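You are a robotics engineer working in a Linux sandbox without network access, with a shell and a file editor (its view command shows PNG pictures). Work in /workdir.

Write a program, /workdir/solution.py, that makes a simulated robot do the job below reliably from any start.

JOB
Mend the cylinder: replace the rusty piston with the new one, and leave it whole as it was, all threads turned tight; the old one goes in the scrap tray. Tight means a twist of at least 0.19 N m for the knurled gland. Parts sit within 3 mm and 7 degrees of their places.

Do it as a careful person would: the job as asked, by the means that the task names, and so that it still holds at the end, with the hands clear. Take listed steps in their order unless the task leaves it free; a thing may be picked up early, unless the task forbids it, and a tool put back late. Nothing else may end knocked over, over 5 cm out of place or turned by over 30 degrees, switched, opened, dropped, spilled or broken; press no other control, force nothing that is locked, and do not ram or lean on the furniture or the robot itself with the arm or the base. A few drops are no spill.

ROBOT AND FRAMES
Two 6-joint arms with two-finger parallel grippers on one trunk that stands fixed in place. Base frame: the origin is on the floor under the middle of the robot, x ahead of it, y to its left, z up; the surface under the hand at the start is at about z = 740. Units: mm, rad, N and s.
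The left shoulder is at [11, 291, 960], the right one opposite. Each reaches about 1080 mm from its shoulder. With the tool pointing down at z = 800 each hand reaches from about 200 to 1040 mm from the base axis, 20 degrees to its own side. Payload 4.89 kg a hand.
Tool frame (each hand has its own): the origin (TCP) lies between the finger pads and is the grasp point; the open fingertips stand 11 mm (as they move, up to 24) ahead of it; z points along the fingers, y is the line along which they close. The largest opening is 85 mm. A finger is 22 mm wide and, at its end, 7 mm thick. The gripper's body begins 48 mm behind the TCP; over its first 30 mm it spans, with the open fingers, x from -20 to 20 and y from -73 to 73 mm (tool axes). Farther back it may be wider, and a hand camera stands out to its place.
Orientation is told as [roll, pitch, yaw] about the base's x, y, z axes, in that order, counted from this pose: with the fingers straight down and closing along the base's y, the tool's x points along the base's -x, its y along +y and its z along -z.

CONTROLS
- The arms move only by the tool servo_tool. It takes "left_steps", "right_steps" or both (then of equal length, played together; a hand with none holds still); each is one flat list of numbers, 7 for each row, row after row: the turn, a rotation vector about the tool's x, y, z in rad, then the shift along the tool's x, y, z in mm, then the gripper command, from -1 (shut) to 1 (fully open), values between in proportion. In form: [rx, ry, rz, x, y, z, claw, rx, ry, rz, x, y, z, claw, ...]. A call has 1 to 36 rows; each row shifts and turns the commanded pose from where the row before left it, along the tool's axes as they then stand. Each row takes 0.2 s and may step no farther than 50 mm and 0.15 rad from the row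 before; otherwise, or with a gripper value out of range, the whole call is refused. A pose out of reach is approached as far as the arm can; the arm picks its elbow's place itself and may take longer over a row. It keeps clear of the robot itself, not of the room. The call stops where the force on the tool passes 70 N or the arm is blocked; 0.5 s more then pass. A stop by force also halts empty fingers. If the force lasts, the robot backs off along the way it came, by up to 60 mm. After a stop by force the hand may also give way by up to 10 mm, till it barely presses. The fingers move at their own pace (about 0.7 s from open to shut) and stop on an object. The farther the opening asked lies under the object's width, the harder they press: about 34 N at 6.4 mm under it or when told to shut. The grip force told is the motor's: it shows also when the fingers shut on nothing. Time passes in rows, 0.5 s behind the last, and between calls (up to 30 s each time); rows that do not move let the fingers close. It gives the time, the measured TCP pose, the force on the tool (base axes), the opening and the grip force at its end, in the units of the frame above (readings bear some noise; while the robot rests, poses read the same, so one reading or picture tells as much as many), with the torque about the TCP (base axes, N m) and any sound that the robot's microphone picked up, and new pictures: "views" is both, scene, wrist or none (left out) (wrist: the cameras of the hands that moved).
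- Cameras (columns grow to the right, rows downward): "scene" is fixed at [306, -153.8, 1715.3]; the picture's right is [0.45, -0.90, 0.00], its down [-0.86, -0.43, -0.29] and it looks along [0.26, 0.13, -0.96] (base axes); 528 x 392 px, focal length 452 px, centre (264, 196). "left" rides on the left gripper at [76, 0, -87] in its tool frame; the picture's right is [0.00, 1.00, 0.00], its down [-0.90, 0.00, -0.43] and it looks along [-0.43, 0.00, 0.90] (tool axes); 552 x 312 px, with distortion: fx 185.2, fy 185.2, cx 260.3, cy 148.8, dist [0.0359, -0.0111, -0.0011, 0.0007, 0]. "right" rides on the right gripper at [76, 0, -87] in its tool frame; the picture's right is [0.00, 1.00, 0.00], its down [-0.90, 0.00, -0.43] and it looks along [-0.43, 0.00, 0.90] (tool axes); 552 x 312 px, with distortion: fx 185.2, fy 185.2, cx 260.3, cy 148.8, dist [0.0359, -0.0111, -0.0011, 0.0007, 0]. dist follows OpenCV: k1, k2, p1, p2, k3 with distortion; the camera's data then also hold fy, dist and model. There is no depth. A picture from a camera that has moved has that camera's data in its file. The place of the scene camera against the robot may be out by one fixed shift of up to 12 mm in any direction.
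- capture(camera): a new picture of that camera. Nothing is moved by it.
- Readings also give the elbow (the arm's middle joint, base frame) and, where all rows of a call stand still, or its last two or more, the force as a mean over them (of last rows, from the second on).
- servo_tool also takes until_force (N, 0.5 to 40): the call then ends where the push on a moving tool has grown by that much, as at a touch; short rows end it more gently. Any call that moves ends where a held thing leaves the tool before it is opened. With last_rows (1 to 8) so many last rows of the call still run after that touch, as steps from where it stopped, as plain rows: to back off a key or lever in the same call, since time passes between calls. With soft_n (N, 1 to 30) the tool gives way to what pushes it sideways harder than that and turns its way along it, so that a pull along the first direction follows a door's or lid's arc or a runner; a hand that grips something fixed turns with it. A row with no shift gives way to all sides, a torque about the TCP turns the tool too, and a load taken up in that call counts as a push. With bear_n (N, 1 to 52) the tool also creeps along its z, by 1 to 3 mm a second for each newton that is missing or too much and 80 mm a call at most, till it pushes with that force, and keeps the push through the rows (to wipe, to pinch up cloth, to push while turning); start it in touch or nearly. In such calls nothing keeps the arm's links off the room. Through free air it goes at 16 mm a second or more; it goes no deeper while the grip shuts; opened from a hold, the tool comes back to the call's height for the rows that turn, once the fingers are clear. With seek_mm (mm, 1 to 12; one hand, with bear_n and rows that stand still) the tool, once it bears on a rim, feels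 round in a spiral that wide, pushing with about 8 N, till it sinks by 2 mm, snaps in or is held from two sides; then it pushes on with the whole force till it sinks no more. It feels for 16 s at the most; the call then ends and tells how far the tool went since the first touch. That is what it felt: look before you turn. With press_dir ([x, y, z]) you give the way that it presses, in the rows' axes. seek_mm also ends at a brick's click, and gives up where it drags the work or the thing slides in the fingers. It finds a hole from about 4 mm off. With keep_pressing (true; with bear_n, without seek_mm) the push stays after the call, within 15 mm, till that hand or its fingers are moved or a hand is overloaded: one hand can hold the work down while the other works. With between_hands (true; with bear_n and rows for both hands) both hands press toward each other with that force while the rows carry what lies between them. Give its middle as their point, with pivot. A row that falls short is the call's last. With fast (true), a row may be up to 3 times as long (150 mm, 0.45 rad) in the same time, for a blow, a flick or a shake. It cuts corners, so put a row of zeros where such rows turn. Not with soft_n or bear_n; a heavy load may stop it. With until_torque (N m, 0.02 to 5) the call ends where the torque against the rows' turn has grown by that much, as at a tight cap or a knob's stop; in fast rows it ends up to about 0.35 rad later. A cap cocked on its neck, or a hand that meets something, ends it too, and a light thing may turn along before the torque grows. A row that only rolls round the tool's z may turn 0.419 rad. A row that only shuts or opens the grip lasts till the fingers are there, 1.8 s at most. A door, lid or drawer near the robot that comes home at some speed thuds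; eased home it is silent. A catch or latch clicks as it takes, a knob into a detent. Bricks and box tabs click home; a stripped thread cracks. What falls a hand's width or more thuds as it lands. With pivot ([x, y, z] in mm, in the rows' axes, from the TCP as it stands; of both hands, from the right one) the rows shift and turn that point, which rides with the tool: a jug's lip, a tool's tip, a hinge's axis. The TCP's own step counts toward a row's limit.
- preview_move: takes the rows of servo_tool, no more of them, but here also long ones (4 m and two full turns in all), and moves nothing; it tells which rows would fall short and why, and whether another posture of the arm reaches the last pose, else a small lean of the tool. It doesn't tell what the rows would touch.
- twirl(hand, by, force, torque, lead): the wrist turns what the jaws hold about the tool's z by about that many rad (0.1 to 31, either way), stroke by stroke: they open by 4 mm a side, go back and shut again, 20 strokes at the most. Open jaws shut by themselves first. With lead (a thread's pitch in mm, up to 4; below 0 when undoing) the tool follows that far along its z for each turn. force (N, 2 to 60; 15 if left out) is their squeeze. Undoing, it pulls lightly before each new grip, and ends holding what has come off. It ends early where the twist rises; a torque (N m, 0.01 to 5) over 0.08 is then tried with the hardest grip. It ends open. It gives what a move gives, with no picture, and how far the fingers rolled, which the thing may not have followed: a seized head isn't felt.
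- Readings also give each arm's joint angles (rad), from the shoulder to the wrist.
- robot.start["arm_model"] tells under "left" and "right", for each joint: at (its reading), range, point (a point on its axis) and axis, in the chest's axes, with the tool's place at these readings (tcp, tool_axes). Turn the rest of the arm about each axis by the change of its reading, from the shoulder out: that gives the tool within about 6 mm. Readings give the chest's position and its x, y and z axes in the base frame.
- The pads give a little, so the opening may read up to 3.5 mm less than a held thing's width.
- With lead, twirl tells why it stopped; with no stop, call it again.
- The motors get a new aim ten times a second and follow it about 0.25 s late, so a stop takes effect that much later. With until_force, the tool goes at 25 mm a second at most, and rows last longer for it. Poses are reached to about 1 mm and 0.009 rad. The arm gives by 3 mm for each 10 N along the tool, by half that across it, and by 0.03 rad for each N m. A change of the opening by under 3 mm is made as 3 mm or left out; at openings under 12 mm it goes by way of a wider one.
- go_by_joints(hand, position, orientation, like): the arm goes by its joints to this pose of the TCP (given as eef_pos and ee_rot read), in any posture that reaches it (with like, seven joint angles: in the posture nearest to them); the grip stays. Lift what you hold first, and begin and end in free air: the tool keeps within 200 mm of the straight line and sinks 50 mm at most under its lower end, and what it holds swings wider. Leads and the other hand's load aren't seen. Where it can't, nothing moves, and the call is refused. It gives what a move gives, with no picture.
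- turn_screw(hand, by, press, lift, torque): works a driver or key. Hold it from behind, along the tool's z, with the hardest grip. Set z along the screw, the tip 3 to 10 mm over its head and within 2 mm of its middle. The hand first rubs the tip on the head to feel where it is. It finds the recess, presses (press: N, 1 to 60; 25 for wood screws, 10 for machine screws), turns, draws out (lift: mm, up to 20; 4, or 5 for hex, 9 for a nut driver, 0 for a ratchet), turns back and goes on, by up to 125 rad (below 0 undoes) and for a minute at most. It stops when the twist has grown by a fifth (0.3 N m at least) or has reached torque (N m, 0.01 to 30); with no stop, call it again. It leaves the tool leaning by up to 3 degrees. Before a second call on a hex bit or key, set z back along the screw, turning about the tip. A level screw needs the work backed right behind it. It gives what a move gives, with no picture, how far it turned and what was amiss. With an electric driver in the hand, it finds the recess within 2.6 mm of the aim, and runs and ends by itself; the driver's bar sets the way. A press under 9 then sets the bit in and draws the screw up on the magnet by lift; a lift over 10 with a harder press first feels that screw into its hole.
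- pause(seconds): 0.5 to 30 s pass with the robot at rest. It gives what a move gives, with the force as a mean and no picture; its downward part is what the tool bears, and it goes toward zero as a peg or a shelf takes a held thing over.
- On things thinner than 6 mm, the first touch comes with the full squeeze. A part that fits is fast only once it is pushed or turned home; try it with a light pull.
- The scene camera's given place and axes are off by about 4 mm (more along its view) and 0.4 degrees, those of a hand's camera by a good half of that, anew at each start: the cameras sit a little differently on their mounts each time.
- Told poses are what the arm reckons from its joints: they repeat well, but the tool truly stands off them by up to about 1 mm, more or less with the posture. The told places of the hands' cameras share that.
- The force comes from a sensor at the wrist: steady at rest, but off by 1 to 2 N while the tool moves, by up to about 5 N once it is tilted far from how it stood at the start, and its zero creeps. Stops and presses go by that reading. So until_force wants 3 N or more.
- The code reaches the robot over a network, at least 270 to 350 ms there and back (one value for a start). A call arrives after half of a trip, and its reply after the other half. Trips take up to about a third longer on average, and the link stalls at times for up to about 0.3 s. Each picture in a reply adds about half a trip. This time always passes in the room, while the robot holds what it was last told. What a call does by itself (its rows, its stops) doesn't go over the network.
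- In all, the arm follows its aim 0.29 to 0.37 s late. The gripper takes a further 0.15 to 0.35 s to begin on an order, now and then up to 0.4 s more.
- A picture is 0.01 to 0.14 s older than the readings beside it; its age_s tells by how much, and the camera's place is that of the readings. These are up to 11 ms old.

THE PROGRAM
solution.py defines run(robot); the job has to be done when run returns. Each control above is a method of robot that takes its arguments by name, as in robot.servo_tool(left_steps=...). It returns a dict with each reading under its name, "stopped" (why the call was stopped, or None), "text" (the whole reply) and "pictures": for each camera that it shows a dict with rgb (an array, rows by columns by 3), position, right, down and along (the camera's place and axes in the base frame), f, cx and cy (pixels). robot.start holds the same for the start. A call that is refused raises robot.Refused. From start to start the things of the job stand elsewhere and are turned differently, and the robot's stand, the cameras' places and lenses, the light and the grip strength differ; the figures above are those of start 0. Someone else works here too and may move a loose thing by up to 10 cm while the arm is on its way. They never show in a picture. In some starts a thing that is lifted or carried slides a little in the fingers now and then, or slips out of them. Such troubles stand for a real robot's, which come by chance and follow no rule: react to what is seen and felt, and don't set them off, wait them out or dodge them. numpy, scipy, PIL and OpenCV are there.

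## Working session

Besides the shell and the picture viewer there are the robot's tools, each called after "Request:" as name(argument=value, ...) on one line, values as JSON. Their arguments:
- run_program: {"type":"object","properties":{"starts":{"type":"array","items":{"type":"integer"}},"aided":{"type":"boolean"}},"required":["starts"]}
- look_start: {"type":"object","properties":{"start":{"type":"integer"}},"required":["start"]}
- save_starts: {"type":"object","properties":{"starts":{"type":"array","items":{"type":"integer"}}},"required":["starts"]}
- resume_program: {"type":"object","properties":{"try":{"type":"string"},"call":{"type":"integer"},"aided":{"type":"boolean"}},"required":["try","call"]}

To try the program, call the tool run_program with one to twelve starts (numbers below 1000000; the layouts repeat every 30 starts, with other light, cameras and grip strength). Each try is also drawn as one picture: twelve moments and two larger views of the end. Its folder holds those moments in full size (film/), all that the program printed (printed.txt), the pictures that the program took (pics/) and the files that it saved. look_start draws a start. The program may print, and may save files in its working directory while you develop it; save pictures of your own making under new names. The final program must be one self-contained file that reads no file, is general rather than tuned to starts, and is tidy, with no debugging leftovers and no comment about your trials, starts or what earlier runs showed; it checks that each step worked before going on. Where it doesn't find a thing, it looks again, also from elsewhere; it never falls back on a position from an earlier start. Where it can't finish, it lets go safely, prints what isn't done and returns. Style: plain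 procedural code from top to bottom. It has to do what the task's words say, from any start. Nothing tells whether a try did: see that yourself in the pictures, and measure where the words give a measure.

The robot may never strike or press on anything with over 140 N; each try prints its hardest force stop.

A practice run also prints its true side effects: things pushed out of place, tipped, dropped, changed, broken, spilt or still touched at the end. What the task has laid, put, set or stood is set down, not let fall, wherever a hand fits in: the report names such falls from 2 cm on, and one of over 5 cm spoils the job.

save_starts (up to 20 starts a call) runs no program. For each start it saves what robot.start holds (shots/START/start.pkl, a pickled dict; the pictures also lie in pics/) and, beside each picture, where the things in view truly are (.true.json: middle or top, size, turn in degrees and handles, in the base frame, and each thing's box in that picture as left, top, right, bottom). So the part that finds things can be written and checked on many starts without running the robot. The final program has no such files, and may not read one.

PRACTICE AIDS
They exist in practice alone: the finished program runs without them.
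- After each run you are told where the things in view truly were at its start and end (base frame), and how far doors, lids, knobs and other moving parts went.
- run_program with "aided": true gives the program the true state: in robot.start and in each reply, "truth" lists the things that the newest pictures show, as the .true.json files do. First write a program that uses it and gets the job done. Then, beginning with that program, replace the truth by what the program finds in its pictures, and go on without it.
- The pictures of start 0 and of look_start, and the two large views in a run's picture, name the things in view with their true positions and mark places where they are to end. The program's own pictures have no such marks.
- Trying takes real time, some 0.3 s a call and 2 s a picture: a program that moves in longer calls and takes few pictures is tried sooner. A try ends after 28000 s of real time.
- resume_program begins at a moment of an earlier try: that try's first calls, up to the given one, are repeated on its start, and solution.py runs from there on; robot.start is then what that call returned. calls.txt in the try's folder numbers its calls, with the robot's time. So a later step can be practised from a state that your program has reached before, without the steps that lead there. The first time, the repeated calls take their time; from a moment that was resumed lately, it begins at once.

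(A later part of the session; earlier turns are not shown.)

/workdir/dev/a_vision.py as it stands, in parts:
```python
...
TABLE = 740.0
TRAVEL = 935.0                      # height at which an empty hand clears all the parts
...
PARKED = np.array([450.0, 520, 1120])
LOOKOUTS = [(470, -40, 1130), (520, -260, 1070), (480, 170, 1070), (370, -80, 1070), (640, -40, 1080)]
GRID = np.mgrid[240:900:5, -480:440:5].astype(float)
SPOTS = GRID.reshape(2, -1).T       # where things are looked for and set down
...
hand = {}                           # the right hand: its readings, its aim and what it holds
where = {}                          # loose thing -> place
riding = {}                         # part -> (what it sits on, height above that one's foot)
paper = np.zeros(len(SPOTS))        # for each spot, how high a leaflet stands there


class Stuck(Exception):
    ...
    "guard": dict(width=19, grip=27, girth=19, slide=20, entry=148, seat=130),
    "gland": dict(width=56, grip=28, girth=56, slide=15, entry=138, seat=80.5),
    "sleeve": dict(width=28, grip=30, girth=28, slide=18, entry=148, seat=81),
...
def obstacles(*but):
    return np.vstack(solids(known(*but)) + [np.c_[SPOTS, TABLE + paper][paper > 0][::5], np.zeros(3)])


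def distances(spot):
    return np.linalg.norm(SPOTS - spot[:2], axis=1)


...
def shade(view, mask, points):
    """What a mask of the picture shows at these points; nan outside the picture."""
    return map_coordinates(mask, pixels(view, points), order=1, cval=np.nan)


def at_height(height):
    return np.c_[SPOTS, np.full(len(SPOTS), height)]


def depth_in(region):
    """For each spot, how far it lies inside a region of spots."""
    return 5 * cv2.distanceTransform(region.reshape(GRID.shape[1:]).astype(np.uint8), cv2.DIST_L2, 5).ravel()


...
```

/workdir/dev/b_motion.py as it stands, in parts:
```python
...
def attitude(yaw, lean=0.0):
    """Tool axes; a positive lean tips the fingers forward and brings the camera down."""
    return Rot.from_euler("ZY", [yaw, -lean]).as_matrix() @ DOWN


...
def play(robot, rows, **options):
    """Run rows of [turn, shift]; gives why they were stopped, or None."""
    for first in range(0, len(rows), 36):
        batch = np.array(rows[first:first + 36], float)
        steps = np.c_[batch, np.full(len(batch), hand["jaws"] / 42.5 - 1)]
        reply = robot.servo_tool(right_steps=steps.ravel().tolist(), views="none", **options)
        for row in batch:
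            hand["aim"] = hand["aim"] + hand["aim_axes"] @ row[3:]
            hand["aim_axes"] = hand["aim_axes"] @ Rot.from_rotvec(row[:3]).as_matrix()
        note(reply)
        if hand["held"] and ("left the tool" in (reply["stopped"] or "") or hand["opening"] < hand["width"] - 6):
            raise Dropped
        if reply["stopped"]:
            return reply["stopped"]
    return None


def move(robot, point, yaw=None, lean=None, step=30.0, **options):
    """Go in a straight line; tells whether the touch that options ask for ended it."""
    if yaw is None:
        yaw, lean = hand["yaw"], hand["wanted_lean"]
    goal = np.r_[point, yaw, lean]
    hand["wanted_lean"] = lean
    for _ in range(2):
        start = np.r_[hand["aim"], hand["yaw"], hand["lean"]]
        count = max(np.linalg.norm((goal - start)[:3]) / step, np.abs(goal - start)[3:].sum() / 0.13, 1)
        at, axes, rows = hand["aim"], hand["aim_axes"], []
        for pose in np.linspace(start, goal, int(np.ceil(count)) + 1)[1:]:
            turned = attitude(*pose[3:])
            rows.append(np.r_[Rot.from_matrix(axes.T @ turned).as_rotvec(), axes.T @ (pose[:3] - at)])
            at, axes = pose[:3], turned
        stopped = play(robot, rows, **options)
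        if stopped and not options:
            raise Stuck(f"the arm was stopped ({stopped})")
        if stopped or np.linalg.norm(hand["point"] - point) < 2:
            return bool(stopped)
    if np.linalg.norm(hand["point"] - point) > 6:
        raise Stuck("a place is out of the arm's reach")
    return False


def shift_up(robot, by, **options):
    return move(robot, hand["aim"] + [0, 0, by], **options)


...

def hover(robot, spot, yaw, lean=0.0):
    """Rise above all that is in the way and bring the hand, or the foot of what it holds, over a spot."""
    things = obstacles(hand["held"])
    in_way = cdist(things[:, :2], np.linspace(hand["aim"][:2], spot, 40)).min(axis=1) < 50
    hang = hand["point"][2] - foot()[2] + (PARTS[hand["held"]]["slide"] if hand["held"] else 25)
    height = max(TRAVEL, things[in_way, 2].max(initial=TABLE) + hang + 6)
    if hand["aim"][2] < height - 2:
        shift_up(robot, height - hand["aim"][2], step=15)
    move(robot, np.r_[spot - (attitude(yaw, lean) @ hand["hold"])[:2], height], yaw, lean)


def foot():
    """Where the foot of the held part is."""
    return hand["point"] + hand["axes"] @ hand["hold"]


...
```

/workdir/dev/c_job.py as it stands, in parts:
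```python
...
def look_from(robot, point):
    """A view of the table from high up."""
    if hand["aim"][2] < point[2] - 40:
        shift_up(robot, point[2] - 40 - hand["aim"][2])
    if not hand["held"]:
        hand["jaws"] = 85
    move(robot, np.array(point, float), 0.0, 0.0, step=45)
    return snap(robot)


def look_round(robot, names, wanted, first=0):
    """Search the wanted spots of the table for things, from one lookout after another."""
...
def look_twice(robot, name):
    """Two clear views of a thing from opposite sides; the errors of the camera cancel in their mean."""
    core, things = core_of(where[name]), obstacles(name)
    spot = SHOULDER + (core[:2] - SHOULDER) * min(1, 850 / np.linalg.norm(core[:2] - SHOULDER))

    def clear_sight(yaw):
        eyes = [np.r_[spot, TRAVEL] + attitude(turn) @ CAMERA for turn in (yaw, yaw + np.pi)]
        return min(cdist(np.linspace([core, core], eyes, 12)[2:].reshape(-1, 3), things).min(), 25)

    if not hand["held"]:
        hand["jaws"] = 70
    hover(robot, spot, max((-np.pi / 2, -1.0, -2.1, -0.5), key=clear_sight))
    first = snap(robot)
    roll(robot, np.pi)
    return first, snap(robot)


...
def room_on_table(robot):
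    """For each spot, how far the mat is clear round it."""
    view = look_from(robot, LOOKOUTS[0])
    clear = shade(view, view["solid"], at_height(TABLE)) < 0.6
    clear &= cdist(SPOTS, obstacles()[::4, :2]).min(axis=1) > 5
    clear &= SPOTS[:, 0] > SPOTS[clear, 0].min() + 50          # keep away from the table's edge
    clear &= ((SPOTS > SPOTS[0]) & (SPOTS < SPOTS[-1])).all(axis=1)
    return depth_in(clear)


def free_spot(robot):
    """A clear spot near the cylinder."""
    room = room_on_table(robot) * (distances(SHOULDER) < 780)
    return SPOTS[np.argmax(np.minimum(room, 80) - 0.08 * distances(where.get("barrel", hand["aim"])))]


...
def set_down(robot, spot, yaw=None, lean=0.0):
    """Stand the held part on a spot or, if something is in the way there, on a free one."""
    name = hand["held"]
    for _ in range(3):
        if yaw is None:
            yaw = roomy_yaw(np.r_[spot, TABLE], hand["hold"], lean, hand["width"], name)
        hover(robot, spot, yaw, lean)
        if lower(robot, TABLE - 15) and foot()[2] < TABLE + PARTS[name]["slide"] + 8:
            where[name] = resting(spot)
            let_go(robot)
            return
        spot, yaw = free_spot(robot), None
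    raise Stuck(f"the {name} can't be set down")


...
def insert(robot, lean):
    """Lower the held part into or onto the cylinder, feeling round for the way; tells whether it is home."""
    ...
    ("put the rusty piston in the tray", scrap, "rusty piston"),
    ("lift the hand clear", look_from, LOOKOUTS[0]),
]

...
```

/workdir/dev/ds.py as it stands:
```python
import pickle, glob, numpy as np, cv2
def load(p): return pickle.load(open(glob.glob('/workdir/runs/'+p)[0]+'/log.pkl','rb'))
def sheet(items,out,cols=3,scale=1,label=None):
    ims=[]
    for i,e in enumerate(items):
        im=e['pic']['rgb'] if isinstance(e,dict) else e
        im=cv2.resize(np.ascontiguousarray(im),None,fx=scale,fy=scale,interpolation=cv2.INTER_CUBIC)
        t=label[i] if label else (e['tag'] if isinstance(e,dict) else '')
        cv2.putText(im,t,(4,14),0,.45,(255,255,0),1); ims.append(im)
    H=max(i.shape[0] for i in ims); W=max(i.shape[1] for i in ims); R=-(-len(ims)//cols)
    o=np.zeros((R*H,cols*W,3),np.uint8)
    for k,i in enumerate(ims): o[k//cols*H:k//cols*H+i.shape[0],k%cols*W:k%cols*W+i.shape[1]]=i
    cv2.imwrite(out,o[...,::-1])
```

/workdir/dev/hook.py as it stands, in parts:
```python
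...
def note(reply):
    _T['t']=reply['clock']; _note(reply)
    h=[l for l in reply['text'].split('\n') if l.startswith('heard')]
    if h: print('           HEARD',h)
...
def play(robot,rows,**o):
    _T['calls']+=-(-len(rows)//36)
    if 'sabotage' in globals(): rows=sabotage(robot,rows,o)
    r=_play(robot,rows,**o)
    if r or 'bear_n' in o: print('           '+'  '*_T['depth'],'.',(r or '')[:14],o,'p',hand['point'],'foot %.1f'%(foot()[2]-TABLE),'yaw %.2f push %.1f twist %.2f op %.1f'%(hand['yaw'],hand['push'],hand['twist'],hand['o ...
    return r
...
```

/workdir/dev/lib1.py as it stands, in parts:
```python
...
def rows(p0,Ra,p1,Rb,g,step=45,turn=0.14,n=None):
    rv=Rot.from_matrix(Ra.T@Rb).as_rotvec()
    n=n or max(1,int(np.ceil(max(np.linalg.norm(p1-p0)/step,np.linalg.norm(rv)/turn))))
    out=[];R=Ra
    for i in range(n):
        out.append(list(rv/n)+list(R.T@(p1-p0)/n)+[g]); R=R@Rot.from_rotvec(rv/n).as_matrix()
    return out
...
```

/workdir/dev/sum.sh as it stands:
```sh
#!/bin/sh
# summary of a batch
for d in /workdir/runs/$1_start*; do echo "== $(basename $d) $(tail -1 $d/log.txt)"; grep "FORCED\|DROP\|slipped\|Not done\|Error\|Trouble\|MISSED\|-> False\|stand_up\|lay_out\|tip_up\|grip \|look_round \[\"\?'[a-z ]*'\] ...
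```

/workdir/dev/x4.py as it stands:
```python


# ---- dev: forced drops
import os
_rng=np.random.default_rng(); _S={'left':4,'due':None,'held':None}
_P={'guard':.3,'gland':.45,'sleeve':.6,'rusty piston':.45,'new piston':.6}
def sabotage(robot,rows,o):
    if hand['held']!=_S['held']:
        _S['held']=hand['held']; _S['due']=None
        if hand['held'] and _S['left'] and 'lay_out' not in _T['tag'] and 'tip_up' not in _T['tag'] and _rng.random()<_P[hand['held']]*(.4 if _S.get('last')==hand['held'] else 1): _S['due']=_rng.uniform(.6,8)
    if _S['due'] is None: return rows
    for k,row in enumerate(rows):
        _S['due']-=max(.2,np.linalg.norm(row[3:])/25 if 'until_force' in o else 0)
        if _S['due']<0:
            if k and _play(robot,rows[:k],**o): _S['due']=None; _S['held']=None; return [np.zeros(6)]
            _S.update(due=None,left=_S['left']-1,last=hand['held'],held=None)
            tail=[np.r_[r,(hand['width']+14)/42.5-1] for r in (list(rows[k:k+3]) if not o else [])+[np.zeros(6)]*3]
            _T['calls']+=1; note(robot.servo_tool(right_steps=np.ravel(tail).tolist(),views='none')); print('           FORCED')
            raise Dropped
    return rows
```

```bash
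cd /workdir
python3 - <<'EOF'
def edit(p,*pairs):
    s=open(p).read()
    for a,b in pairs:
        assert s.count(a)==1,(a,s.count(a)); s=s.replace(a,b)
    open(p,'w').write(s)
import inspect; open('/workdir/dev/ed.py','w').write('''def edit(p,*pairs):
    p='/workdir/dev/'+p; s=open(p).read()
    for a,b in pairs:
        assert s.count(a)==1,(a,s.count(a)); s=s.replace(a,b)
    open(p,'w').write(s)
''')
edit('/workdir/dev/a_vision.py',
('''paper = np.zeros(len(SPOTS))        # for each spot, how high a leaflet stands there
''','''paper = np.zeros(len(SPOTS))        # for each spot, how high a leaflet stands there
bare = np.zeros(len(SPOTS), bool)   # for each spot, whether it was last seen as bare mat
'''),
('girth=56, slide=15','girth=56, slide=25'))
edit('/workdir/dev/b_motion.py',
('''        if hand["held"] and ("left the tool" in (reply["stopped"] or "") or hand["opening"] < hand["width"] - 6):
            raise Dropped
        if reply["stopped"]:
''','''        if hand["held"] and hand["opening"] < min(hand["width"] - 6, 20):
            raise Dropped
        if "left the tool" in (reply["stopped"] or ""):     # the fingers may yet catch it by a narrower part
            return play(robot, [np.zeros(6)] * 2)
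        if reply["stopped"]:
'''),
('''def hover(robot, spot, yaw, lean=0.0):''','''def hover(robot, spot, yaw, lean=0.0, least=TRAVEL):'''),
('''(attitude(yaw, lean) @ hand["hold"])[:2], height], yaw, lean)''','''(attitude(yaw, lean) @ hand["hold"])[:2], max(height, least)], yaw, lean)'''),
('    for _ in range(2):\n        start','    for _ in range(3):\n        start'))
edit('/workdir/dev/c_job.py',
('''    if hand["aim"][2] < point[2] - 40:
        shift_up(robot, point[2] - 40 - hand["aim"][2])
    if not hand["held"]:
        hand["jaws"] = 85
    move(robot, np.array(point, float), 0.0, 0.0, step=45)
''','''    hand["jaws"] = 85
    hover(robot, point[:2], 0.0, least=point[2])
'''),
('''    if not hand["held"]:
        hand["jaws"] = 70
''','''    hand["jaws"] = 70
'''),
('''    view = look_from(robot, LOOKOUTS[0])
    clear = shade(view, view["solid"], at_height(TABLE)) < 0.6
    clear &= cdist(SPOTS, obstacles()[::4, :2]).min(axis=1) > 5
    clear &= SPOTS[:, 0] > SPOTS[clear, 0].min() + 50          # keep away from the table's edge
    clear &= ((SPOTS > SPOTS[0]) & (SPOTS < SPOTS[-1])).all(axis=1)
    return depth_in(clear)
''','''    if not hand["held"]:
        view = look_from(robot, LOOKOUTS[0])
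        bare[:] = shade(view, view["solid"], at_height(TABLE)) < 0.6
        edge = SPOTS[bare, 0].min()
        bare[:] &= (SPOTS[:, 0] > edge + 50) & ((SPOTS > SPOTS[0]) & (SPOTS < SPOTS[-1])).all(axis=1)
    return depth_in(bare & (cdist(SPOTS, obstacles(hand["held"])[::4, :2]).min(axis=1) > 5))
'''),
('''        spot, yaw = free_spot(robot), None
''','''        bare[distances(spot) < 40] = False
        spot, yaw = free_spot(robot), None
'''),
('''    ("lift the hand clear", look_from, LOOKOUTS[0]),
''','''    ("lift the hand clear", look_from, LOOKOUTS[0]),
'''))
edit('/workdir/dev/a_vision.py',
('LOOKOUTS = [(470, -40, 1130), (520, -260, 1070), (480, 170, 1070), (370, -80, 1070), (640, -40, 1080)]','LOOKOUTS = np.array([(470, -40, 1130), (520, -260, 1070), (480, 170, 1070), (370, -80, 1070), (640, -40, 1080)])'))
edit('/workdir/dev/hook.py',
("""    h=[l for l""","""    if 'left the tool' in (reply['stopped'] or ''): print('           LEFT op',reply['right_opening'])
    h=[l for l"""))
edit('/workdir/dev/x4.py',
("_S['due']=_rng.uniform(.6,8)\n","_S['due']=_rng.uniform(.6,8); _S['near']=_rng.random()<.75\n"),
("""    for k,row in enumerate(rows):
        _S['due']-=max(.2,np.linalg.norm(row[3:])/25 if 'until_force' in o else 0)
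""","""    at=foot().copy()
    for k,row in enumerate(rows):
        if _S['near']:
            g=[np.linalg.norm(at[:2]-where[n][:2]) for n in ('barrel','tray')]; at+=hand['axes']@np.array(row[3:])
            side=np.linalg.norm((hand['axes']@np.array(row[3:]))[:2])>10
            if side and (g[0]<65 and _rng.random()<.5 or g[1]<65): _S['due']=-1
        else: _S['due']-=max(.2,np.linalg.norm(row[3:])/25 if 'until_force' in o else 0)
"""),
("list(rows[k:k+3]) if not o","list(rows[k:k+1]) if not o"),
("_P={'guard':.3,'gland':.45,'sleeve':.6,'rusty piston':.45,'new piston':.6}","_P={'guard':.4,'gland':.5,'sleeve':.6,'rusty piston':.55,'new piston':.6}"))
EOF
sed -i 's/FORCED\\|DROP/LEFT\\|FORCED\\|DROP/' dev/sum.sh; dev/build.sh dev/hook.py dev/x4.py
```

```text
1013 solution.py
```

Request:
run_program(starts=[32,39,49,53,56,44], aided=true)

```text
start 32: the program ran to its end; ended at 767 s after 310 calls; force stops 0; side effects: none; picture: runs/023_start32/film.png
truly, at the start (base frame, mm): cylinder barrel middle [503.0, -33.0, 784.0], turned -104.0 degrees; new piston middle [770.0, -114.0, 803.0], turned -85.0 degrees; thread guard middle [503.0, -33.0, 881.0], turned -104.0 degrees; knurled gland middle [503.0, -33.0, 832.0], turned -104.0 degrees; rusty piston middle [503.0, -33.0, 825.0], turned -104.0 degrees; scrap tray top [691.0, 148.0, 744.0], turned 98.0 degrees; scrap tray middle [691.0, 148.0, 755.0], turned -82.0 degrees; thick lobed hub middle [581.0, -495.0, 756.0], turned -90.0 degrees; leaflet middle [925.0, -55.0, 873.0], turned -89.0 degrees; thin lobed hub middle [710.0, -495.0, 756.0], turned -55.0 degrees
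truly, at the end (base frame, mm): cylinder barrel middle [500.0, -34.0, 784.0], turned -105.0 degrees; new piston middle [500.0, -33.0, 825.0], turned -75.0 degrees; thread guard middle [501.0, -34.0, 881.0], turned -105.0 degrees; knurled gland middle [500.0, -34.0, 832.0], turned 64.0 degrees; rusty piston middle [691.0, 147.0, 807.0], turned -59.0 degrees; scrap tray top [691.0, 148.0, 744.0], turned 98.0 degrees; brown box inner wall middle [425.0, 598.0, 741.0], turned to 0.0 degrees (shut 90.0, open 0.0); brown box wall top middle [425.0, 625.0, 741.0], turned to -0.0 degrees (shut 90.0, open 0.0); brown box front wall middle [425.0, 653.0, 741.0], turned to -0.0 degrees (shut 90.0, open 0.0); brown box right front ear middle [531.0, 651.0, 741.0], turned to -0.0 degrees (shut 90.0, open 0.0); brown box left front ear middle [319.0, 651.0, 741.0], turned to -0.0 degrees (shut 90.0, open 0.0); collar middle [614.0, 665.0, 748.0], turned -90.0 degrees
truly, parts that move: brown box inner wall turns from 90 (shut) to 0 (open) degrees: 0 at the start, 0 to 0 on the way, 0 at the end; brown box wall top turns from 90 (shut) to 0 (open) degrees: -0 at the start, -0 to -0 on the way, -0 at the end; brown box front wall turns from 90 (shut) to 0 (open) degrees: -0 at the start, -0 to -0 on the way, -0 at the end; brown box right front ear turns from 90 (shut) to 0 (open) degrees: -0 at the start, -0 to -0 on the way, -0 at the end; brown box left front ear turns from 90 (shut) to 0 (open) degrees: -0 at the start, -0 to -0 on the way, -0 at the end

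start 39: the program ran to its end; ended at 1537 s after 631 calls; force stops 0; side effects: none; picture: runs/023_start39/film.png
truly, at the start (base frame, mm): cylinder barrel middle [418.0, -210.0, 784.0], turned -129.0 degrees; new piston middle [584.0, -210.0, 803.0], turned 134.0 degrees; thread guard middle [418.0, -210.0, 881.0], turned -129.0 degrees; knurled gland middle [418.0, -210.0, 832.0], turned -129.0 degrees; rusty piston middle [418.0, -210.0, 825.0], turned -129.0 degrees; scrap tray top [511.0, -29.0, 744.0], turned 110.0 degrees; scrap tray middle [511.0, -29.0, 755.0], turned -70.0 degrees; thick lobed hub middle [531.0, -495.0, 756.0], turned -90.0 degrees; thin lobed hub middle [661.0, -494.0, 756.0], turned -55.0 degrees; leaflet middle [790.0, 34.0, 873.0], turned -97.0 degrees; spacer bush middle [505.0, -765.0, 748.0], turned -90.0 degrees; flex disc middle [695.0, -625.0, 746.0], turned -90.0 degrees; flange screw middle [638.0, -757.0, 763.0], turned -90.0 degrees; spacer bush middle [560.0, -765.0, 748.0], turned -90.0 degrees
truly, at the end (base frame, mm): cylinder barrel middle [416.0, -211.0, 784.0], turned -128.0 degrees; new piston middle [584.0, -210.0, 803.0], turned 134.0 degrees; stop sleeve middle [416.0, -212.0, 792.0], turned -127.0 degrees; thread guard middle [420.0, -375.0, 751.0], turned 132.0 degrees; knurled gland middle [774.0, -586.0, 758.0], turned -34.0 degrees; rusty piston middle [416.0, -212.0, 825.0], turned -128.0 degrees; scrap tray top [511.0, -29.0, 744.0], turned 110.0 degrees; scrap tray middle [511.0, -29.0, 755.0], turned -70.0 degrees; brown box inner wall middle [375.0, 598.0, 741.0], turned to 0.0 degrees (shut 90.0, open 0.0); brown box wall top middle [375.0, 625.0, 741.0], turned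 to -0.0 degrees (shut 90.0, open 0.0); brown box right front ear middle [480.0, 651.0, 741.0], turned to -0.0 degrees (shut 90.0, open 0.0); brown box front wall middle [375.0, 653.0, 741.0], turned to -0.0 degrees (shut 90.0, open 0.0); collar middle [564.0, 665.0, 748.0], turned -90.0 degrees; leaflet middle [790.0, 34.0, 873.0], turned -97.0 degrees; coupling spider middle [564.0, 745.0, 748.0], turned -90.0 degrees
truly, parts that move: brown box inner wall turns from 90 (shut) to 0 (open) degrees: 0 at the start, 0 to 0 on the way, 0 at the end; brown box wall top turns from 90 (shut) to 0 (open) degrees: -0 at the start, -0 to -0 on the way, -0 at the end; brown box right front ear turns from 90 (shut) to 0 (open) degrees: -0 at the start, -0 to -0 on the way, -0 at the end; brown box front wall turns from 90 (shut) to 0 (open) degrees: -0 at the start, -0 to -0 on the way, -0 at the end; brown box left front ear turns from 90 (shut) to 0 (open) degrees: -0 at the start, -0 to -0 on the way, -0 at the end

start 49: the program ran to its end; ended at 1013 s after 398 calls; force stops 0; side effects: none; picture: runs/023_start49/film.png
truly, at the start (base frame, mm): cylinder barrel middle [659.0, -34.0, 784.0], turned -154.0 degrees; new piston middle [548.0, -137.0, 803.0], turned 70.0 degrees; thread guard middle [659.0, -34.0, 881.0], turned -154.0 degrees; knurled gland middle [659.0, -34.0, 832.0], turned -154.0 degrees; rusty piston middle [659.0, -34.0, 825.0], turned -154.0 degrees; scrap tray top [569.0, 149.0, 744.0], turned 94.0 degrees; scrap tray middle [569.0, 149.0, 755.0], turned -86.0 degrees; thick lobed hub middle [531.0, -445.0, 756.0], turned -90.0 degrees; thin lobed hub middle [661.0, -444.0, 756.0], turned -55.0 degrees
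truly, at the end (base frame, mm): cylinder barrel middle [657.0, -43.0, 784.0], turned -152.0 degrees; new piston middle [657.0, -43.0, 825.0], turned 72.0 degrees; thread guard middle [656.0, -43.0, 881.0], turned -161.0 degrees; knurled gland middle [657.0, -43.0, 832.0], turned -16.0 degrees; rusty piston middle [569.0, 150.0, 807.0], turned -171.0 degrees; scrap tray top [569.0, 149.0, 744.0], turned 94.0 degrees; brown box inner wall middle [375.0, 648.0, 741.0], turned to 0.0 degrees (shut 90.0, open 0.0); brown box wall top middle [375.0, 675.0, 741.0], turned to -0.0 degrees (shut 90.0, open 0.0); brown box right front ear middle [480.0, 701.0, 741.0], turned to -0.0 degrees (shut 90.0, open 0.0); brown box front wall middle [375.0, 703.0, 741.0], turned to -0.0 degrees (shut 90.0, open 0.0); collar middle [564.0, 715.0, 748.0], turned -90.0 degrees; scrap tray middle [569.0, 149.0, 755.0], turned -86.0 degrees
truly, parts that move: brown box inner wall turns from 90 (shut) to 0 (open) degrees: 0 at the start, 0 to 0 on the way, 0 at the end; brown box wall top turns from 90 (shut) to 0 (open) degrees: -0 at the start, -0 to -0 on the way, -0 at the end; brown box right front ear turns from 90 (shut) to 0 (open) degrees: -0 at the start, -0 to -0 on the way, -0 at the end; brown box front wall turns from 90 (shut) to 0 (open) degrees: -0 at the start, -0 to -0 on the way, -0 at the end

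start 53: the program ran to its end; ended at 1065 s after 415 calls; force stops 0; side effects: none; picture: runs/023_start53/film.png
truly, at the start (base frame, mm): cylinder barrel middle [616.0, -137.0, 784.0], turned -81.0 degrees; new piston middle [361.0, -178.0, 803.0], turned 135.0 degrees; thread guard middle [616.0, -137.0, 881.0], turned -81.0 degrees; knurled gland middle [616.0, -137.0, 832.0], turned -81.0 degrees; rusty piston middle [616.0, -137.0, 825.0], turned -81.0 degrees; scrap tray top [494.0, 63.0, 744.0], turned 87.0 degrees; scrap tray middle [494.0, 63.0, 755.0], turned -93.0 degrees; thick lobed hub middle [531.0, -545.0, 756.0], turned -90.0 degrees; leaflet middle [819.0, -240.0, 873.0], turned -78.0 degrees; thin lobed hub middle [661.0, -544.0, 756.0], turned -55.0 degrees
truly, at the end (base frame, mm): cylinder barrel middle [617.0, -147.0, 784.0], turned -81.0 degrees; new piston middle [617.0, -147.0, 825.0], turned -64.0 degrees; thread guard middle [616.0, -148.0, 881.0], turned -84.0 degrees; knurled gland middle [617.0, -147.0, 832.0], turned 58.0 degrees; rusty piston middle [495.0, 63.0, 807.0], turned -11.0 degrees; scrap tray top [494.0, 63.0, 744.0], turned 87.0 degrees; brown box inner wall middle [375.0, 548.0, 741.0], turned to 0.0 degrees (shut 90.0, open 0.0); brown box right front ear middle [480.0, 601.0, 741.0], turned to -0.0 degrees (shut 90.0, open 0.0); brown box wall top middle [375.0, 575.0, 741.0], turned to -0.0 degrees (shut 90.0, open 0.0); brown box front wall middle [375.0, 603.0, 741.0], turned to -0.0 degrees (shut 90.0, open 0.0); scrap tray middle [494.0, 63.0, 755.0], turned -93.0 degrees; collar middle [564.0, 615.0, 748.0], turned -90.0 degrees; brown box right side middle [480.0, 713.0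, 741.0], turned to 0.0 degrees (shut 90.0, open 0.0); coupling spider middle [564.0, 695.0, 748.0], turned -90.0 degrees; brown box middle [375.0, 713.0, 741.0], turned 0.0 degrees
truly, parts that move: brown box inner wall turns from 90 (shut) to 0 (open) degrees: 0 at the start, 0 to 0 on the way, 0 at the end; brown box right front ear turns from 90 (shut) to 0 (open) degrees: -0 at the start, -0 to -0 on the way, -0 at the end; brown box wall top turns from 90 (shut) to 0 (open) degrees: -0 at the start, -0 to -0 on the way, -0 at the end; brown box front wall turns from 90 (shut) to 0 (open) degrees: -0 at the start, -0 to -0 on the way, -0 at the end; brown box right side turns from 90 (shut) to 0 (open) degrees: 0 at the start, 0 to 0 on the way, 0 at the end; brown box left front ear turns from 90 (shut) to 0 (open) degrees: -0 at the start, -0 to -0 on the way, -0 at the end

start 56: the program ran to its end; ended at 1390 s after 540 calls; force stops 0; side effects: cyl gland on the floor; picture: runs/023_start56/film.png
truly, at the start (base frame, mm): cylinder barrel middle [710.0, -41.0, 784.0], turned -113.0 degrees; new piston middle [611.0, -7.0, 803.0], turned -110.0 degrees; thread guard middle [710.0, -41.0, 881.0], turned -113.0 degrees; knurled gland middle [710.0, -41.0, 832.0], turned -113.0 degrees; rusty piston middle [710.0, -41.0, 825.0], turned -113.0 degrees; scrap tray top [650.0, 307.0, 744.0], turned 84.0 degrees; thick lobed hub middle [631.0, -345.0, 756.0], turned -90.0 degrees; scrap tray middle [650.0, 307.0, 755.0], turned -96.0 degrees
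truly, at the end (base frame, mm): cylinder barrel middle [710.0, -41.0, 784.0], turned -108.0 degrees; new piston middle [580.0, 9.0, 803.0], turned -112.0 degrees; thread guard middle [595.0, -104.0, 751.0], turned -153.0 degrees; knurled gland middle [168.0, 214.0, 28.0], turned -150.0 degrees; rusty piston middle [710.0, -42.0, 825.0], turned -72.0 degrees; scrap tray top [650.0, 307.0, 744.0], turned 84.0 degrees; brown box inner wall middle [475.0, 748.0, 741.0], turned to 0.0 degrees (shut 90.0, open 0.0)
truly, parts that move: brown box inner wall turns from 90 (shut) to 0 (open) degrees: 0 at the start, 0 to 0 on the way, 0 at the end

start 44: the program ran to its end; ended at 1932 s after 572 calls; force stops 0; side effects: none; picture: runs/023_start44/film.png
truly, at the start (base frame, mm): cylinder barrel middle [695.0, -225.0, 784.0], turned -112.0 degrees; new piston middle [540.0, -213.0, 803.0], turned 2.0 degrees; thread guard middle [695.0, -225.0, 881.0], turned -112.0 degrees; knurled gland middle [695.0, -225.0, 832.0], turned -112.0 degrees; rusty piston middle [695.0, -225.0, 825.0], turned -112.0 degrees; scrap tray top [595.0, -58.0, 744.0], turned 84.0 degrees; thick lobed hub middle [631.0, -545.0, 756.0], turned -90.0 degrees; thin lobed hub middle [761.0, -544.0, 756.0], turned -55.0 degrees; scrap tray middle [595.0, -58.0, 755.0], turned -96.0 degrees
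truly, at the end (base frame, mm): cylinder barrel middle [694.0, -225.0, 784.0], turned -112.0 degrees; new piston middle [711.0, -269.0, 797.0], turned 24.0 degrees; stop sleeve middle [485.0, -295.0, 770.0], turned 141.0 degrees; thread guard middle [655.0, -340.0, 751.0], turned -112.0 degrees; knurled gland middle [775.0, -120.0, 755.0], turned 41.0 degrees; rusty piston middle [485.0, -295.0, 803.0], turned 152.0 degrees; scrap tray top [595.0, -58.0, 744.0], turned 84.0 degrees; brown box inner wall middle [475.0, 548.0, 741.0], turned to 0.0 degrees (shut 90.0, open 0.0); brown box wall top middle [475.0, 575.0, 741.0], turned to -0.0 degrees (shut 90.0, open 0.0); brown box front wall middle [475.0, 603.0, 741.0], turned to -0.0 degrees (shut 90.0, open 0.0); brown box left front ear middle [369.0, 601.0, 741.0], turned to -0.0 degrees (shut 90.0, open 0.0); scrap tray middle [595.0, -58.0, 755.0], turned -96.0 degrees; brown box right front ear middle [580.0, 601.0, 741.0], turned to -0.0 degrees (shut 90.0, open 0.0); brown box middle [475.0, 713.0, 741.0], turned 0.0 degrees; brown box left side middle [369.0, 713.0, 741.0], turned to 0.0 degrees (shut 90.0, open 0.0); collar middle [664.0, 615.0, 748.0], turned -90.0 degrees
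truly, parts that move: brown box inner wall turns from 90 (shut) to 0 (open) degrees: 0 at the start, 0 to 0 on the way, 0 at the end; brown box wall top turns from 90 (shut) to 0 (open) degrees: -0 at the start, -0 to -0 on the way, -0 at the end; brown box front wall turns from 90 (shut) to 0 (open) degrees: -0 at the start, -0 to -0 on the way, -0 at the end; brown box left front ear turns from 90 (shut) to 0 (open) degrees: -0 at the start, -0 to -0 on the way, -0 at the end; brown box right front ear turns from 90 (shut) to 0 (open) degrees: -0 at the start, -0 to -0 on the way, -0 at the end; brown box left side turns from 90 (shut) to 0 (open) degrees: 0 at the start, 0 to 0 on the way, 0 at the end; brown box right side turns from 90 (shut) to 0 (open) degrees: 0 at the start, 0 to 0 on the way, 0 at the end
```

```bash
cd /workdir && dev/sum.sh 023 > /tmp/s.txt; awk '/^==/{n=0} n++<34' /tmp/s.txt | cut -c1-125
```

```text
== 023_start32 END 766.3
 FORCED
 DROP at [566.7 -72.9 149. ] op 26.1 barrel [501.6 -33.3]
The rusty piston slipped.
 232.6 #93 look_round ['rusty piston'] 0
 FORCED
 DROP at [501. -32.8 149.3] op 26.1 barrel [501.6 -33.4]
The new piston slipped.
 MISSED [465.34, -149.08, 767.0] 0.00 0.00 19
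 653.0 #261 look_round ['guard'] 1
 . {'bear_n': 13} p [501.1 -34.2 846.6] foot 106.6 yaw 2.12 push 14.6 twist 0.35 op 56.0
== 023_start39 END 1535.9
 FORCED
 DROP at [ 525.7 -300.5 38.2] op 32.9 barrel [ 417.8 -210.2]
The guard slipped.
 56.0 #19 look_round ['guard'] 0
 -> pic 6 [ 525.2 -302.2] yaw 262 tilt 90 err [-0.4 0.4] true 172.0/90 | 0.63 0.70 0.75 0.75 0.48 0.52
 66.0 #25 stand_up guard
 70.2 #27 lay_out guard [580.0, -390.0] 0.42 0
 grip [523.71, -312.58, 766.05] 1.43 0 19
 -> pic 9 [ 591.4 -397.4] yaw 154 tilt 90 err [ 0. -0.3] true -115.0/90 | 0.54 0.55 0.72 0.73 0.38 0.41
 116.9 #40 lay_out guard [580.0, -390.0] 0.42 0
 grip [581.92, -392.78, 766.05] 2.69 0 19
 -> pic 11 [ 573.6 -397.6] yaw 28 tilt 90 err [0.8 0.7] true 114.0/90 | 0.55 0.55 0.71 0.72 0.38 0.40
 160.6 #53 tip_up guard 0.48
 -> pic 13 [ 583.1 -392.6] yaw 0 tilt 180 err [0.1 0.4] true 114.0/90 | 0.55 0.32 0.46 0.36 0.67 0.62
 199.3 #66 tip_up guard 0.42
 -> pic 15 [ 592.3 -385.6] yaw 206 tilt 90 err [-1. -0.6] true 115.0/90 | 0.58 0.56 0.72 0.70 0.39 0.39
 237.7 #79 tip_up guard 0.46
 FORCED
 DROP at [ 460.5 -246.8 178.4] op 70.4 barrel [ 417.3 -210.8]
The gland slipped.
 464.4 #166 look_round ['gland'] 0
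 LEFT op 14.0
 DROP at [ 645.8 -350.5 123.6] op 14.0 barrel [ 415.7 -211.7]
The gland slipped.
 508.7 #183 look_round ['gland'] 0
 -> ['[ 626.3 -462.6] yaw 317 tilt 90 err [-136.4 112.7] true -34.0/166', '0.22 0.39 0.32 0.22 0.40 0.32']
 542.1 #199 look_round ['gland'] 1
 -> ['[ 631.1 -290. ] yaw 206 tilt 90 err [-156.8 289.1] true -34.0/166', '0.22 0.39 0.32 0.23 0.34 0.31']
 574.5 #213 look_round ['gland'] 2
 -> ['[ 677.6 -475.5] yaw 138 tilt 90 err [-107.8 120.9] true -34.0/166', '0.23 0.33 0.31 0.19 0.28 0.26']
 606.3 #227 look_round ['gland'] 3
 -> ['[ 634.8 -483.7] yaw 164 tilt 90 err [-154.1 106.6] true -34.0/166', '0.17 0.27 0.26 0.21 0.27 0.29']
 643.5 #243 look_round ['gland'] 4
== 023_start44 END 1931.0
 FORCED
 DROP at [ 651.3 -264.3 149.1] op 26.0 barrel [ 694. -223.8]
The rusty piston slipped.
 252.8 #96 look_round ['rusty piston'] 0
 -> ['[ 615.6 -296. ] yaw 223 tilt 97 err [-1.8 7. ] true -40.0/97', '0.29 0.48']
 -> pic 17 [ 616.8 -301.9] yaw 225 tilt 97 err [0.3 0.2] true -40.0/97 | 0.17 0.15 0.44 0.48
 273.3 #102 stand_up rusty piston
 277.9 #104 lay_out rusty piston [425.0, -150.0] 1.74 0
 MISSED [574.43, -343.75, 773.01] 0.78 0 12
 -> pic 20 [ 616.8 -302. ] yaw 225 tilt 97 err [0.2 0. ] true -40.0/97 | 0.17 0.16 0.45 0.48
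 304.7 #113 lay_out rusty piston [425.0, -150.0] 1.74 1
 MISSED [578.84, -339.46, 771.89] 0.78 -0.35 12
 -> pic 22 [ 616.5 -301.8] yaw 225 tilt 97 err [0. 0.2] true -40.0/97 | 0.16 0.16 0.45 0.48
 331.1 #122 lay_out rusty piston [425.0, -150.0] 1.74 2
 grip [538.87, -378.64, 767.06] 0.78 0 12
 -> pic 24 [ 427.8 -160.6] yaw 100 tilt 97 err [0.1 0.1] true -165.0/97 | 0.26 0.29 0.47 0.40
 371.3 #135 tip_up rusty piston 1.74
 FORCED
 DROP at [ 693.6 -224.7 149.9] op 26.0 barrel [ 694. -223.9]
The new piston slipped.
 504.3 #185 look_round ['new piston'] 0
 -> ['[ 753.1 -310.9] yaw 301 tilt 97 err [ 103.1 -135.6] true 4.0/13', '0.30 0.43 0.33 0.41 0.20 0.37']
 566.7 #199 look_round ['new piston'] 1
 -> ['[ 750.1 -305.5] yaw 301 tilt 97 err [ 100. -130.3] true 4.0/13', '0.00 0.00 0.32 0.34 0.31 0.47']
 594.4 #207 look_round ['new piston'] 2
 615.1 #213 look_round ['new piston'] 3
 680.7 #227 look_round ['new piston'] 4
 695.5 #233 look_round ['new piston'] 5
Trouble: the new piston can't be made out.
 744.7 #247 look_round ['new piston'] 0
 783.6 #257 look_round ['new piston'] 1
 812.4 #266 look_round ['new piston'] 2
 833.0 #272 look_round ['new piston'] 3
== 023_start49 END 1012.0
 FORCED
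 DROP at [633. -42.6 148.1] op 25.9 barrel [659.5 -39.9]
The rusty piston slipped.
 235.9 #94 look_round ['rusty piston'] 0
 -> ['[592.9 -38.2] yaw 182 tilt 97 err [2.4 0.3] true -78.0/97', '0.38 0.47']
 -> pic 16 [591. -39.7] yaw 183 tilt 97 err [ 0.6 -1.8] true -78.0/97 | 0.16 0.15 0.54 0.51
 255.6 #100 stand_up rusty piston
 260.3 #102 lay_out rusty piston [430.0, -120.0] 1.78 0
 grip [580.62, -40.21, 771.01] 0.05 0 39
 -> pic 19 [ 433.3 -132.3] yaw 102 tilt 97 err [ 0.2 -1.2] true -159.0/97 | 0.20 0.27 0.51 0.49
 300.2 #115 tip_up rusty piston 1.78
 FORCED
 DROP at [658.4 -40.8 83.9] op 25.9 barrel [659.3 -40.6]
The new piston slipped.
 FORCED
 DROP at [648.8 -67.3 172. ] op 41.6 barrel [659.6 -41.6]
The sleeve slipped.
 532.2 #206 look_round ['sleeve'] 0
 -> ['[ 622.5 -135.7] yaw 252 tilt 90 err [2.5 2.7] true 159.0/90', '0.52 0.55']
 -> pic 44 [ 613.3 -158.4] yaw 68 tilt 90 err [ 0. -1.2] true 159.0/90 | 0.60 0.55 0.69 0.68
 -> pic 48 [ 613.3 -158.7] yaw 69 tilt 90 err [-0.1 -1.3] true 159.0/90 | 0.61 0.54 0.70 0.68
 564.8 #220 stand_up sleeve
 569.0 #222 lay_out sleeve [485.0, -165.0] 1.64 0
 grip [617.07, -148.86, 770.01] -0.37 0 21.00
 -> pic 53 [ 457.4 -157.8] yaw 274 tilt 90 err [ 0.1 -0.7] true 4.0/90 | 0.71 0.69 0.61 0.55 0.71 0.66
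 619.5 #239 tip_up sleeve 1.63
 . {'bear_n': 13} p [657.5 -43.5 846. ] foot 106.0 yaw 2.00 push 13.0 twist 0.35 op 55.6
== 023_start53 END 1064.2
 FORCED
 DROP at [ 592.9 -130.6 148.8] op 26.0 barrel [ 616.1 -144.1]
The rusty piston slipped.
 229.2 #93 look_round ['rusty piston'] 0
 -> ['[ 502.6 -174.3] yaw 125 tilt 97 err [ 2.4 -1.3] true 33.0/97', '0.43 0.54']
 -> pic 16 [ 500.7 -173.3] yaw 126 tilt 97 err [ 0.4 -0.4] true 33.0/97 | 0.17 0.18 0.53 0.43
 246.1 #99 stand_up rusty piston
 250.6 #101 lay_out rusty piston [510.0, -365.0] -0.25 0
 MISSED [466.14, -124.78, 773.01] 2.19 0 12
 -> pic 19 [ 500.8 -173.4] yaw 125 tilt 97 err [ 0.5 -0.5] true 33.0/97 | 0.18 0.18 0.53 0.43
 280.1 #110 lay_out rusty piston [510.0, -365.0] -0.25 1
 grip [451.8, -104.69, 770.03] 2.19 0 12
 FORCED
 DROP at [ 476.8 -331.8 164.6] op 26.0 barrel [ 616. -144.2]
The rusty piston slipped.
 306.4 #120 look_round ['rusty piston'] 0
 -> ['[ 502.1 -326. ] yaw 12 tilt 97 err [ 4.3 -4.3] true -68.0/87', '0.28 0.65']
 -> pic 23 [ 499.2 -330.5] yaw 22 tilt 97 err [-1.8 2. ] true -68.0/87 | 0.18 0.19 0.50 0.52
 323.2 #128 stand_up rusty piston
 328.0 #130 lay_out rusty piston [440.0, -65.0] 0.02 0
 grip [508.84, -326.62, 771.01] 0.38 0 39
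 -> pic 26 [433.7 -65.6] yaw 0 tilt 97 err [-0.7 -0.2] true -95.0/97 | 0.18 0.18 0.58 0.55
 369.8 #143 tip_up rusty piston 0.01
 FORCED
 DROP at [ 587.1 -147.9 147.8] op 26.0 barrel [ 615.9 -143.8]
The new piston slipped.
 500.8 #193 look_round ['new piston'] 0
 -> ['[ 552.2 -158.3] yaw 193 tilt 97 err [ 3.2 -0.2] true 96.0/97', '0.31 0.56']
 -> pic 41 [ 547.6 -156.9] yaw 194 tilt 97 err [-1.2 0.2] true 96.0/97 | 0.18 0.15 0.48 0.38
 518.5 #200 stand_up new piston
 523.1 #202 lay_out new piston [510.0, -390.0] -0.30 0
 grip [537.45, -159.35, 771.01] 0.24 0 39
 -> pic 44 [ 499.9 -387.2] yaw 336 tilt 97 err [1. 0.2] true -123.0/97 | 0.19 0.20 0.48 0.48
== 023_start56 END 1389.5
 FORCED
 DROP at [701.1 -63.2 173.4] op 32.9 barrel [710.4 -41. ]
The guard slipped.
 59.1 #23 look_round ['guard'] 0
 -> ['[ 687.8 -107. ] yaw 252 tilt 90 err [2.3 2. ] true -18.0/90', '0.64 0.66 0.44']
 -> pic 8 [ 678.4 -130.6] yaw 73 tilt 90 err [-0.1 0.4] true -18.0/90 | 0.67 0.69 0.73 0.75 0.47 0.47
 71.4 #29 stand_up guard
 75.6 #31 lay_out guard [575.0, -180.0] -0.30 0
 grip [681.56, -120.55, 766.05] 1.27 0 19
 -> pic 11 [ 589.1 -179. ] yaw 159 tilt 90 err [0.3 0. ] true -107.0/90 | 0.56 0.53 0.70 0.70 0.38 0.38
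 119.1 #44 tip_up guard -0.36
 -> pic 13 [ 580. -174.8] yaw 0 tilt 180 err [2. 0.2] true -107.0/90 | 0.58 0.41 0.53 0.43 0.73 0.68
 158.4 #57 tip_up guard -0.30
 -> pic 15 [ 570.5 -171.3] yaw 342 tilt 90 err [-0.5 0.1] true -106.0/90 | 0.56 0.56 0.71 0.72 0.37 0.39
 196.8 #70 tip_up guard -0.31
 FORCED
 DROP at [ 680.2 -165.4 122.7] op 70.4 barrel [709.6 -41.2]
The gland slipped.
 422.9 #156 look_round ['gland'] 0
 FORCED
 DROP at [662.7 -45.9 178.6] op 70.4 barrel [709.6 -41.2]
The gland slipped.
 469.8 #176 look_round ['gland'] 0
 -> ['[ 780.9 -461.4] yaw 0 tilt 180 err [ 612.9 -675.4] true -150.0/90', '0.18 0.32 0.25 0.34 0.47 0.48']
 496.7 #186 look_round ['gland'] 1
 -> ['[ 795.1 -451.6] yaw 0 tilt 180 err [ 627.1 -665.6] true -150.0/90', '0.18 0.32 0.25 0.35 0.46 0.48']
 518.6 #194 look_round ['gland'] 2
 -> ['[ 730.3 -311.7] yaw 304 tilt 90 err [ 570.8 -538.7] true -150.0/90', '0.26 0.11 0.10 0.35 0.47 0.38']
 535.9 #200 look_round ['gland'] 3
 -> ['[ 784.1 -429.7] yaw 282 tilt 90 err [ 619.3 -658.9] true -150.0/90', '0.18 0.32 0.25 0.34 0.41 0.39']
 574.6 #214 look_round ['gland'] 4
 -> ['[ 776.2 -460.9] yaw 187 tilt 90 err [ 592.8 -676.7] true -150.0/90', '0.34 0.38 0.38 0.19 0.31 0.27']
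 612.1 #228 look_round ['gland'] 5
```

```bash
cd /workdir && cat > dev/p10.py <<'EOF'
import sys; sys.path.insert(0,'dev')
from p3 import *
L=load('023_start39'); a=[e for e in L if e['t']>508]
L2=load('023_start44'); b=[e for e in L2 if e['t']>490]
print([(i,e['tag'],e['hand']['point'].round()) for i,e in enumerate(a[:9])]); print([(i,e['tag'],e['hand']['point'].round()) for i,e in enumerate(b[:10])])
sheet([a[1],a[5],a[6],b[0],b[1],b[3]],'m0.png',3,1)
EOF
python3 dev/p10.py; grep -A14 "693.6 -224.7" runs/023_start44/log.txt | cut -c1-150 | sed 's/  */ /g'
```

```text
[(0, 'free_spot ', array([ 470.,  -40., 1130.])), (1, 'look_round ', array([ 470.,  -40., 1130.])), (2, 'look_round ', array([ 520., -260., 1070.])), (3, 'look_round ', array([ 479.,  170., 1071.])), (4, 'look_round ', array([ 370.,  -81., 1071.])), (5, 'look_round ', array([ 640.,  -39., 1079.])), (6, 'locate gland', array([ 634., -469.,  934.])), (7, 'locate gland', array([ 634., -469.,  934.])), (8, 'look_round ', array([ 521., -260., 1070.]))]
[(0, 'locate barrel', array([ 695., -225.,  936.])), (1, 'locate barrel', array([ 696., -225.,  936.])), (2, 'locate barrel', array([ 695., -224.,  936.])), (3, 'locate barrel', array([ 695., -224.,  936.])), (4, 'look_round ', array([ 471.,  -41., 1131.])), (5, 'look_round ', array([ 521., -260., 1072.])), (6, 'look_round ', array([ 481.,  170., 1069.])), (7, 'look_round ', array([ 370.,  -79., 1069.])), (8, 'look_round ', array([ 641.,  -40., 1079.])), (9, 'locate new piston', array([ 759., -320.,  936.]))]
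 DROP at [ 693.6 -224.7 149.9] op 26.0 barrel [ 694. -223.9]
The new piston slipped out of the fingers.
 486.7 #177 install new piston
 486.7 #177 locate barrel
 -> pic 34 [ 693.5 -224. ] yaw 68 tilt 0 err [0.5 1. ] true -112.0/0 | 0.53 0.43
 494.0 #181 take new piston 0.00
 494.0 #181 locate barrel
 -> pic 36 [ 693.6 -224.4] yaw 69 tilt 0 err [0.6 0.6] true -112.0/0 | 0.53 0.45
 SIGN new piston 0.03
 SIGN new piston 0.27
 504.3 #185 locate new piston
 504.3 #185 look_round ['new piston'] 0
 -> ['[ 753.1 -310.9] yaw 301 tilt 97 err [ 103.1 -135.6] true 4.0/13', '0.30 0.43 0.33 0.41 0.20 0.37']
 566.7 #199 look_round ['new piston'] 1
 -> ['[ 750.1 -305.5] yaw 301 tilt 97 err [ 100. -130.3] true 4.0/13', '0.00 0.00 0.32 0.34 0.31 0.47']
```

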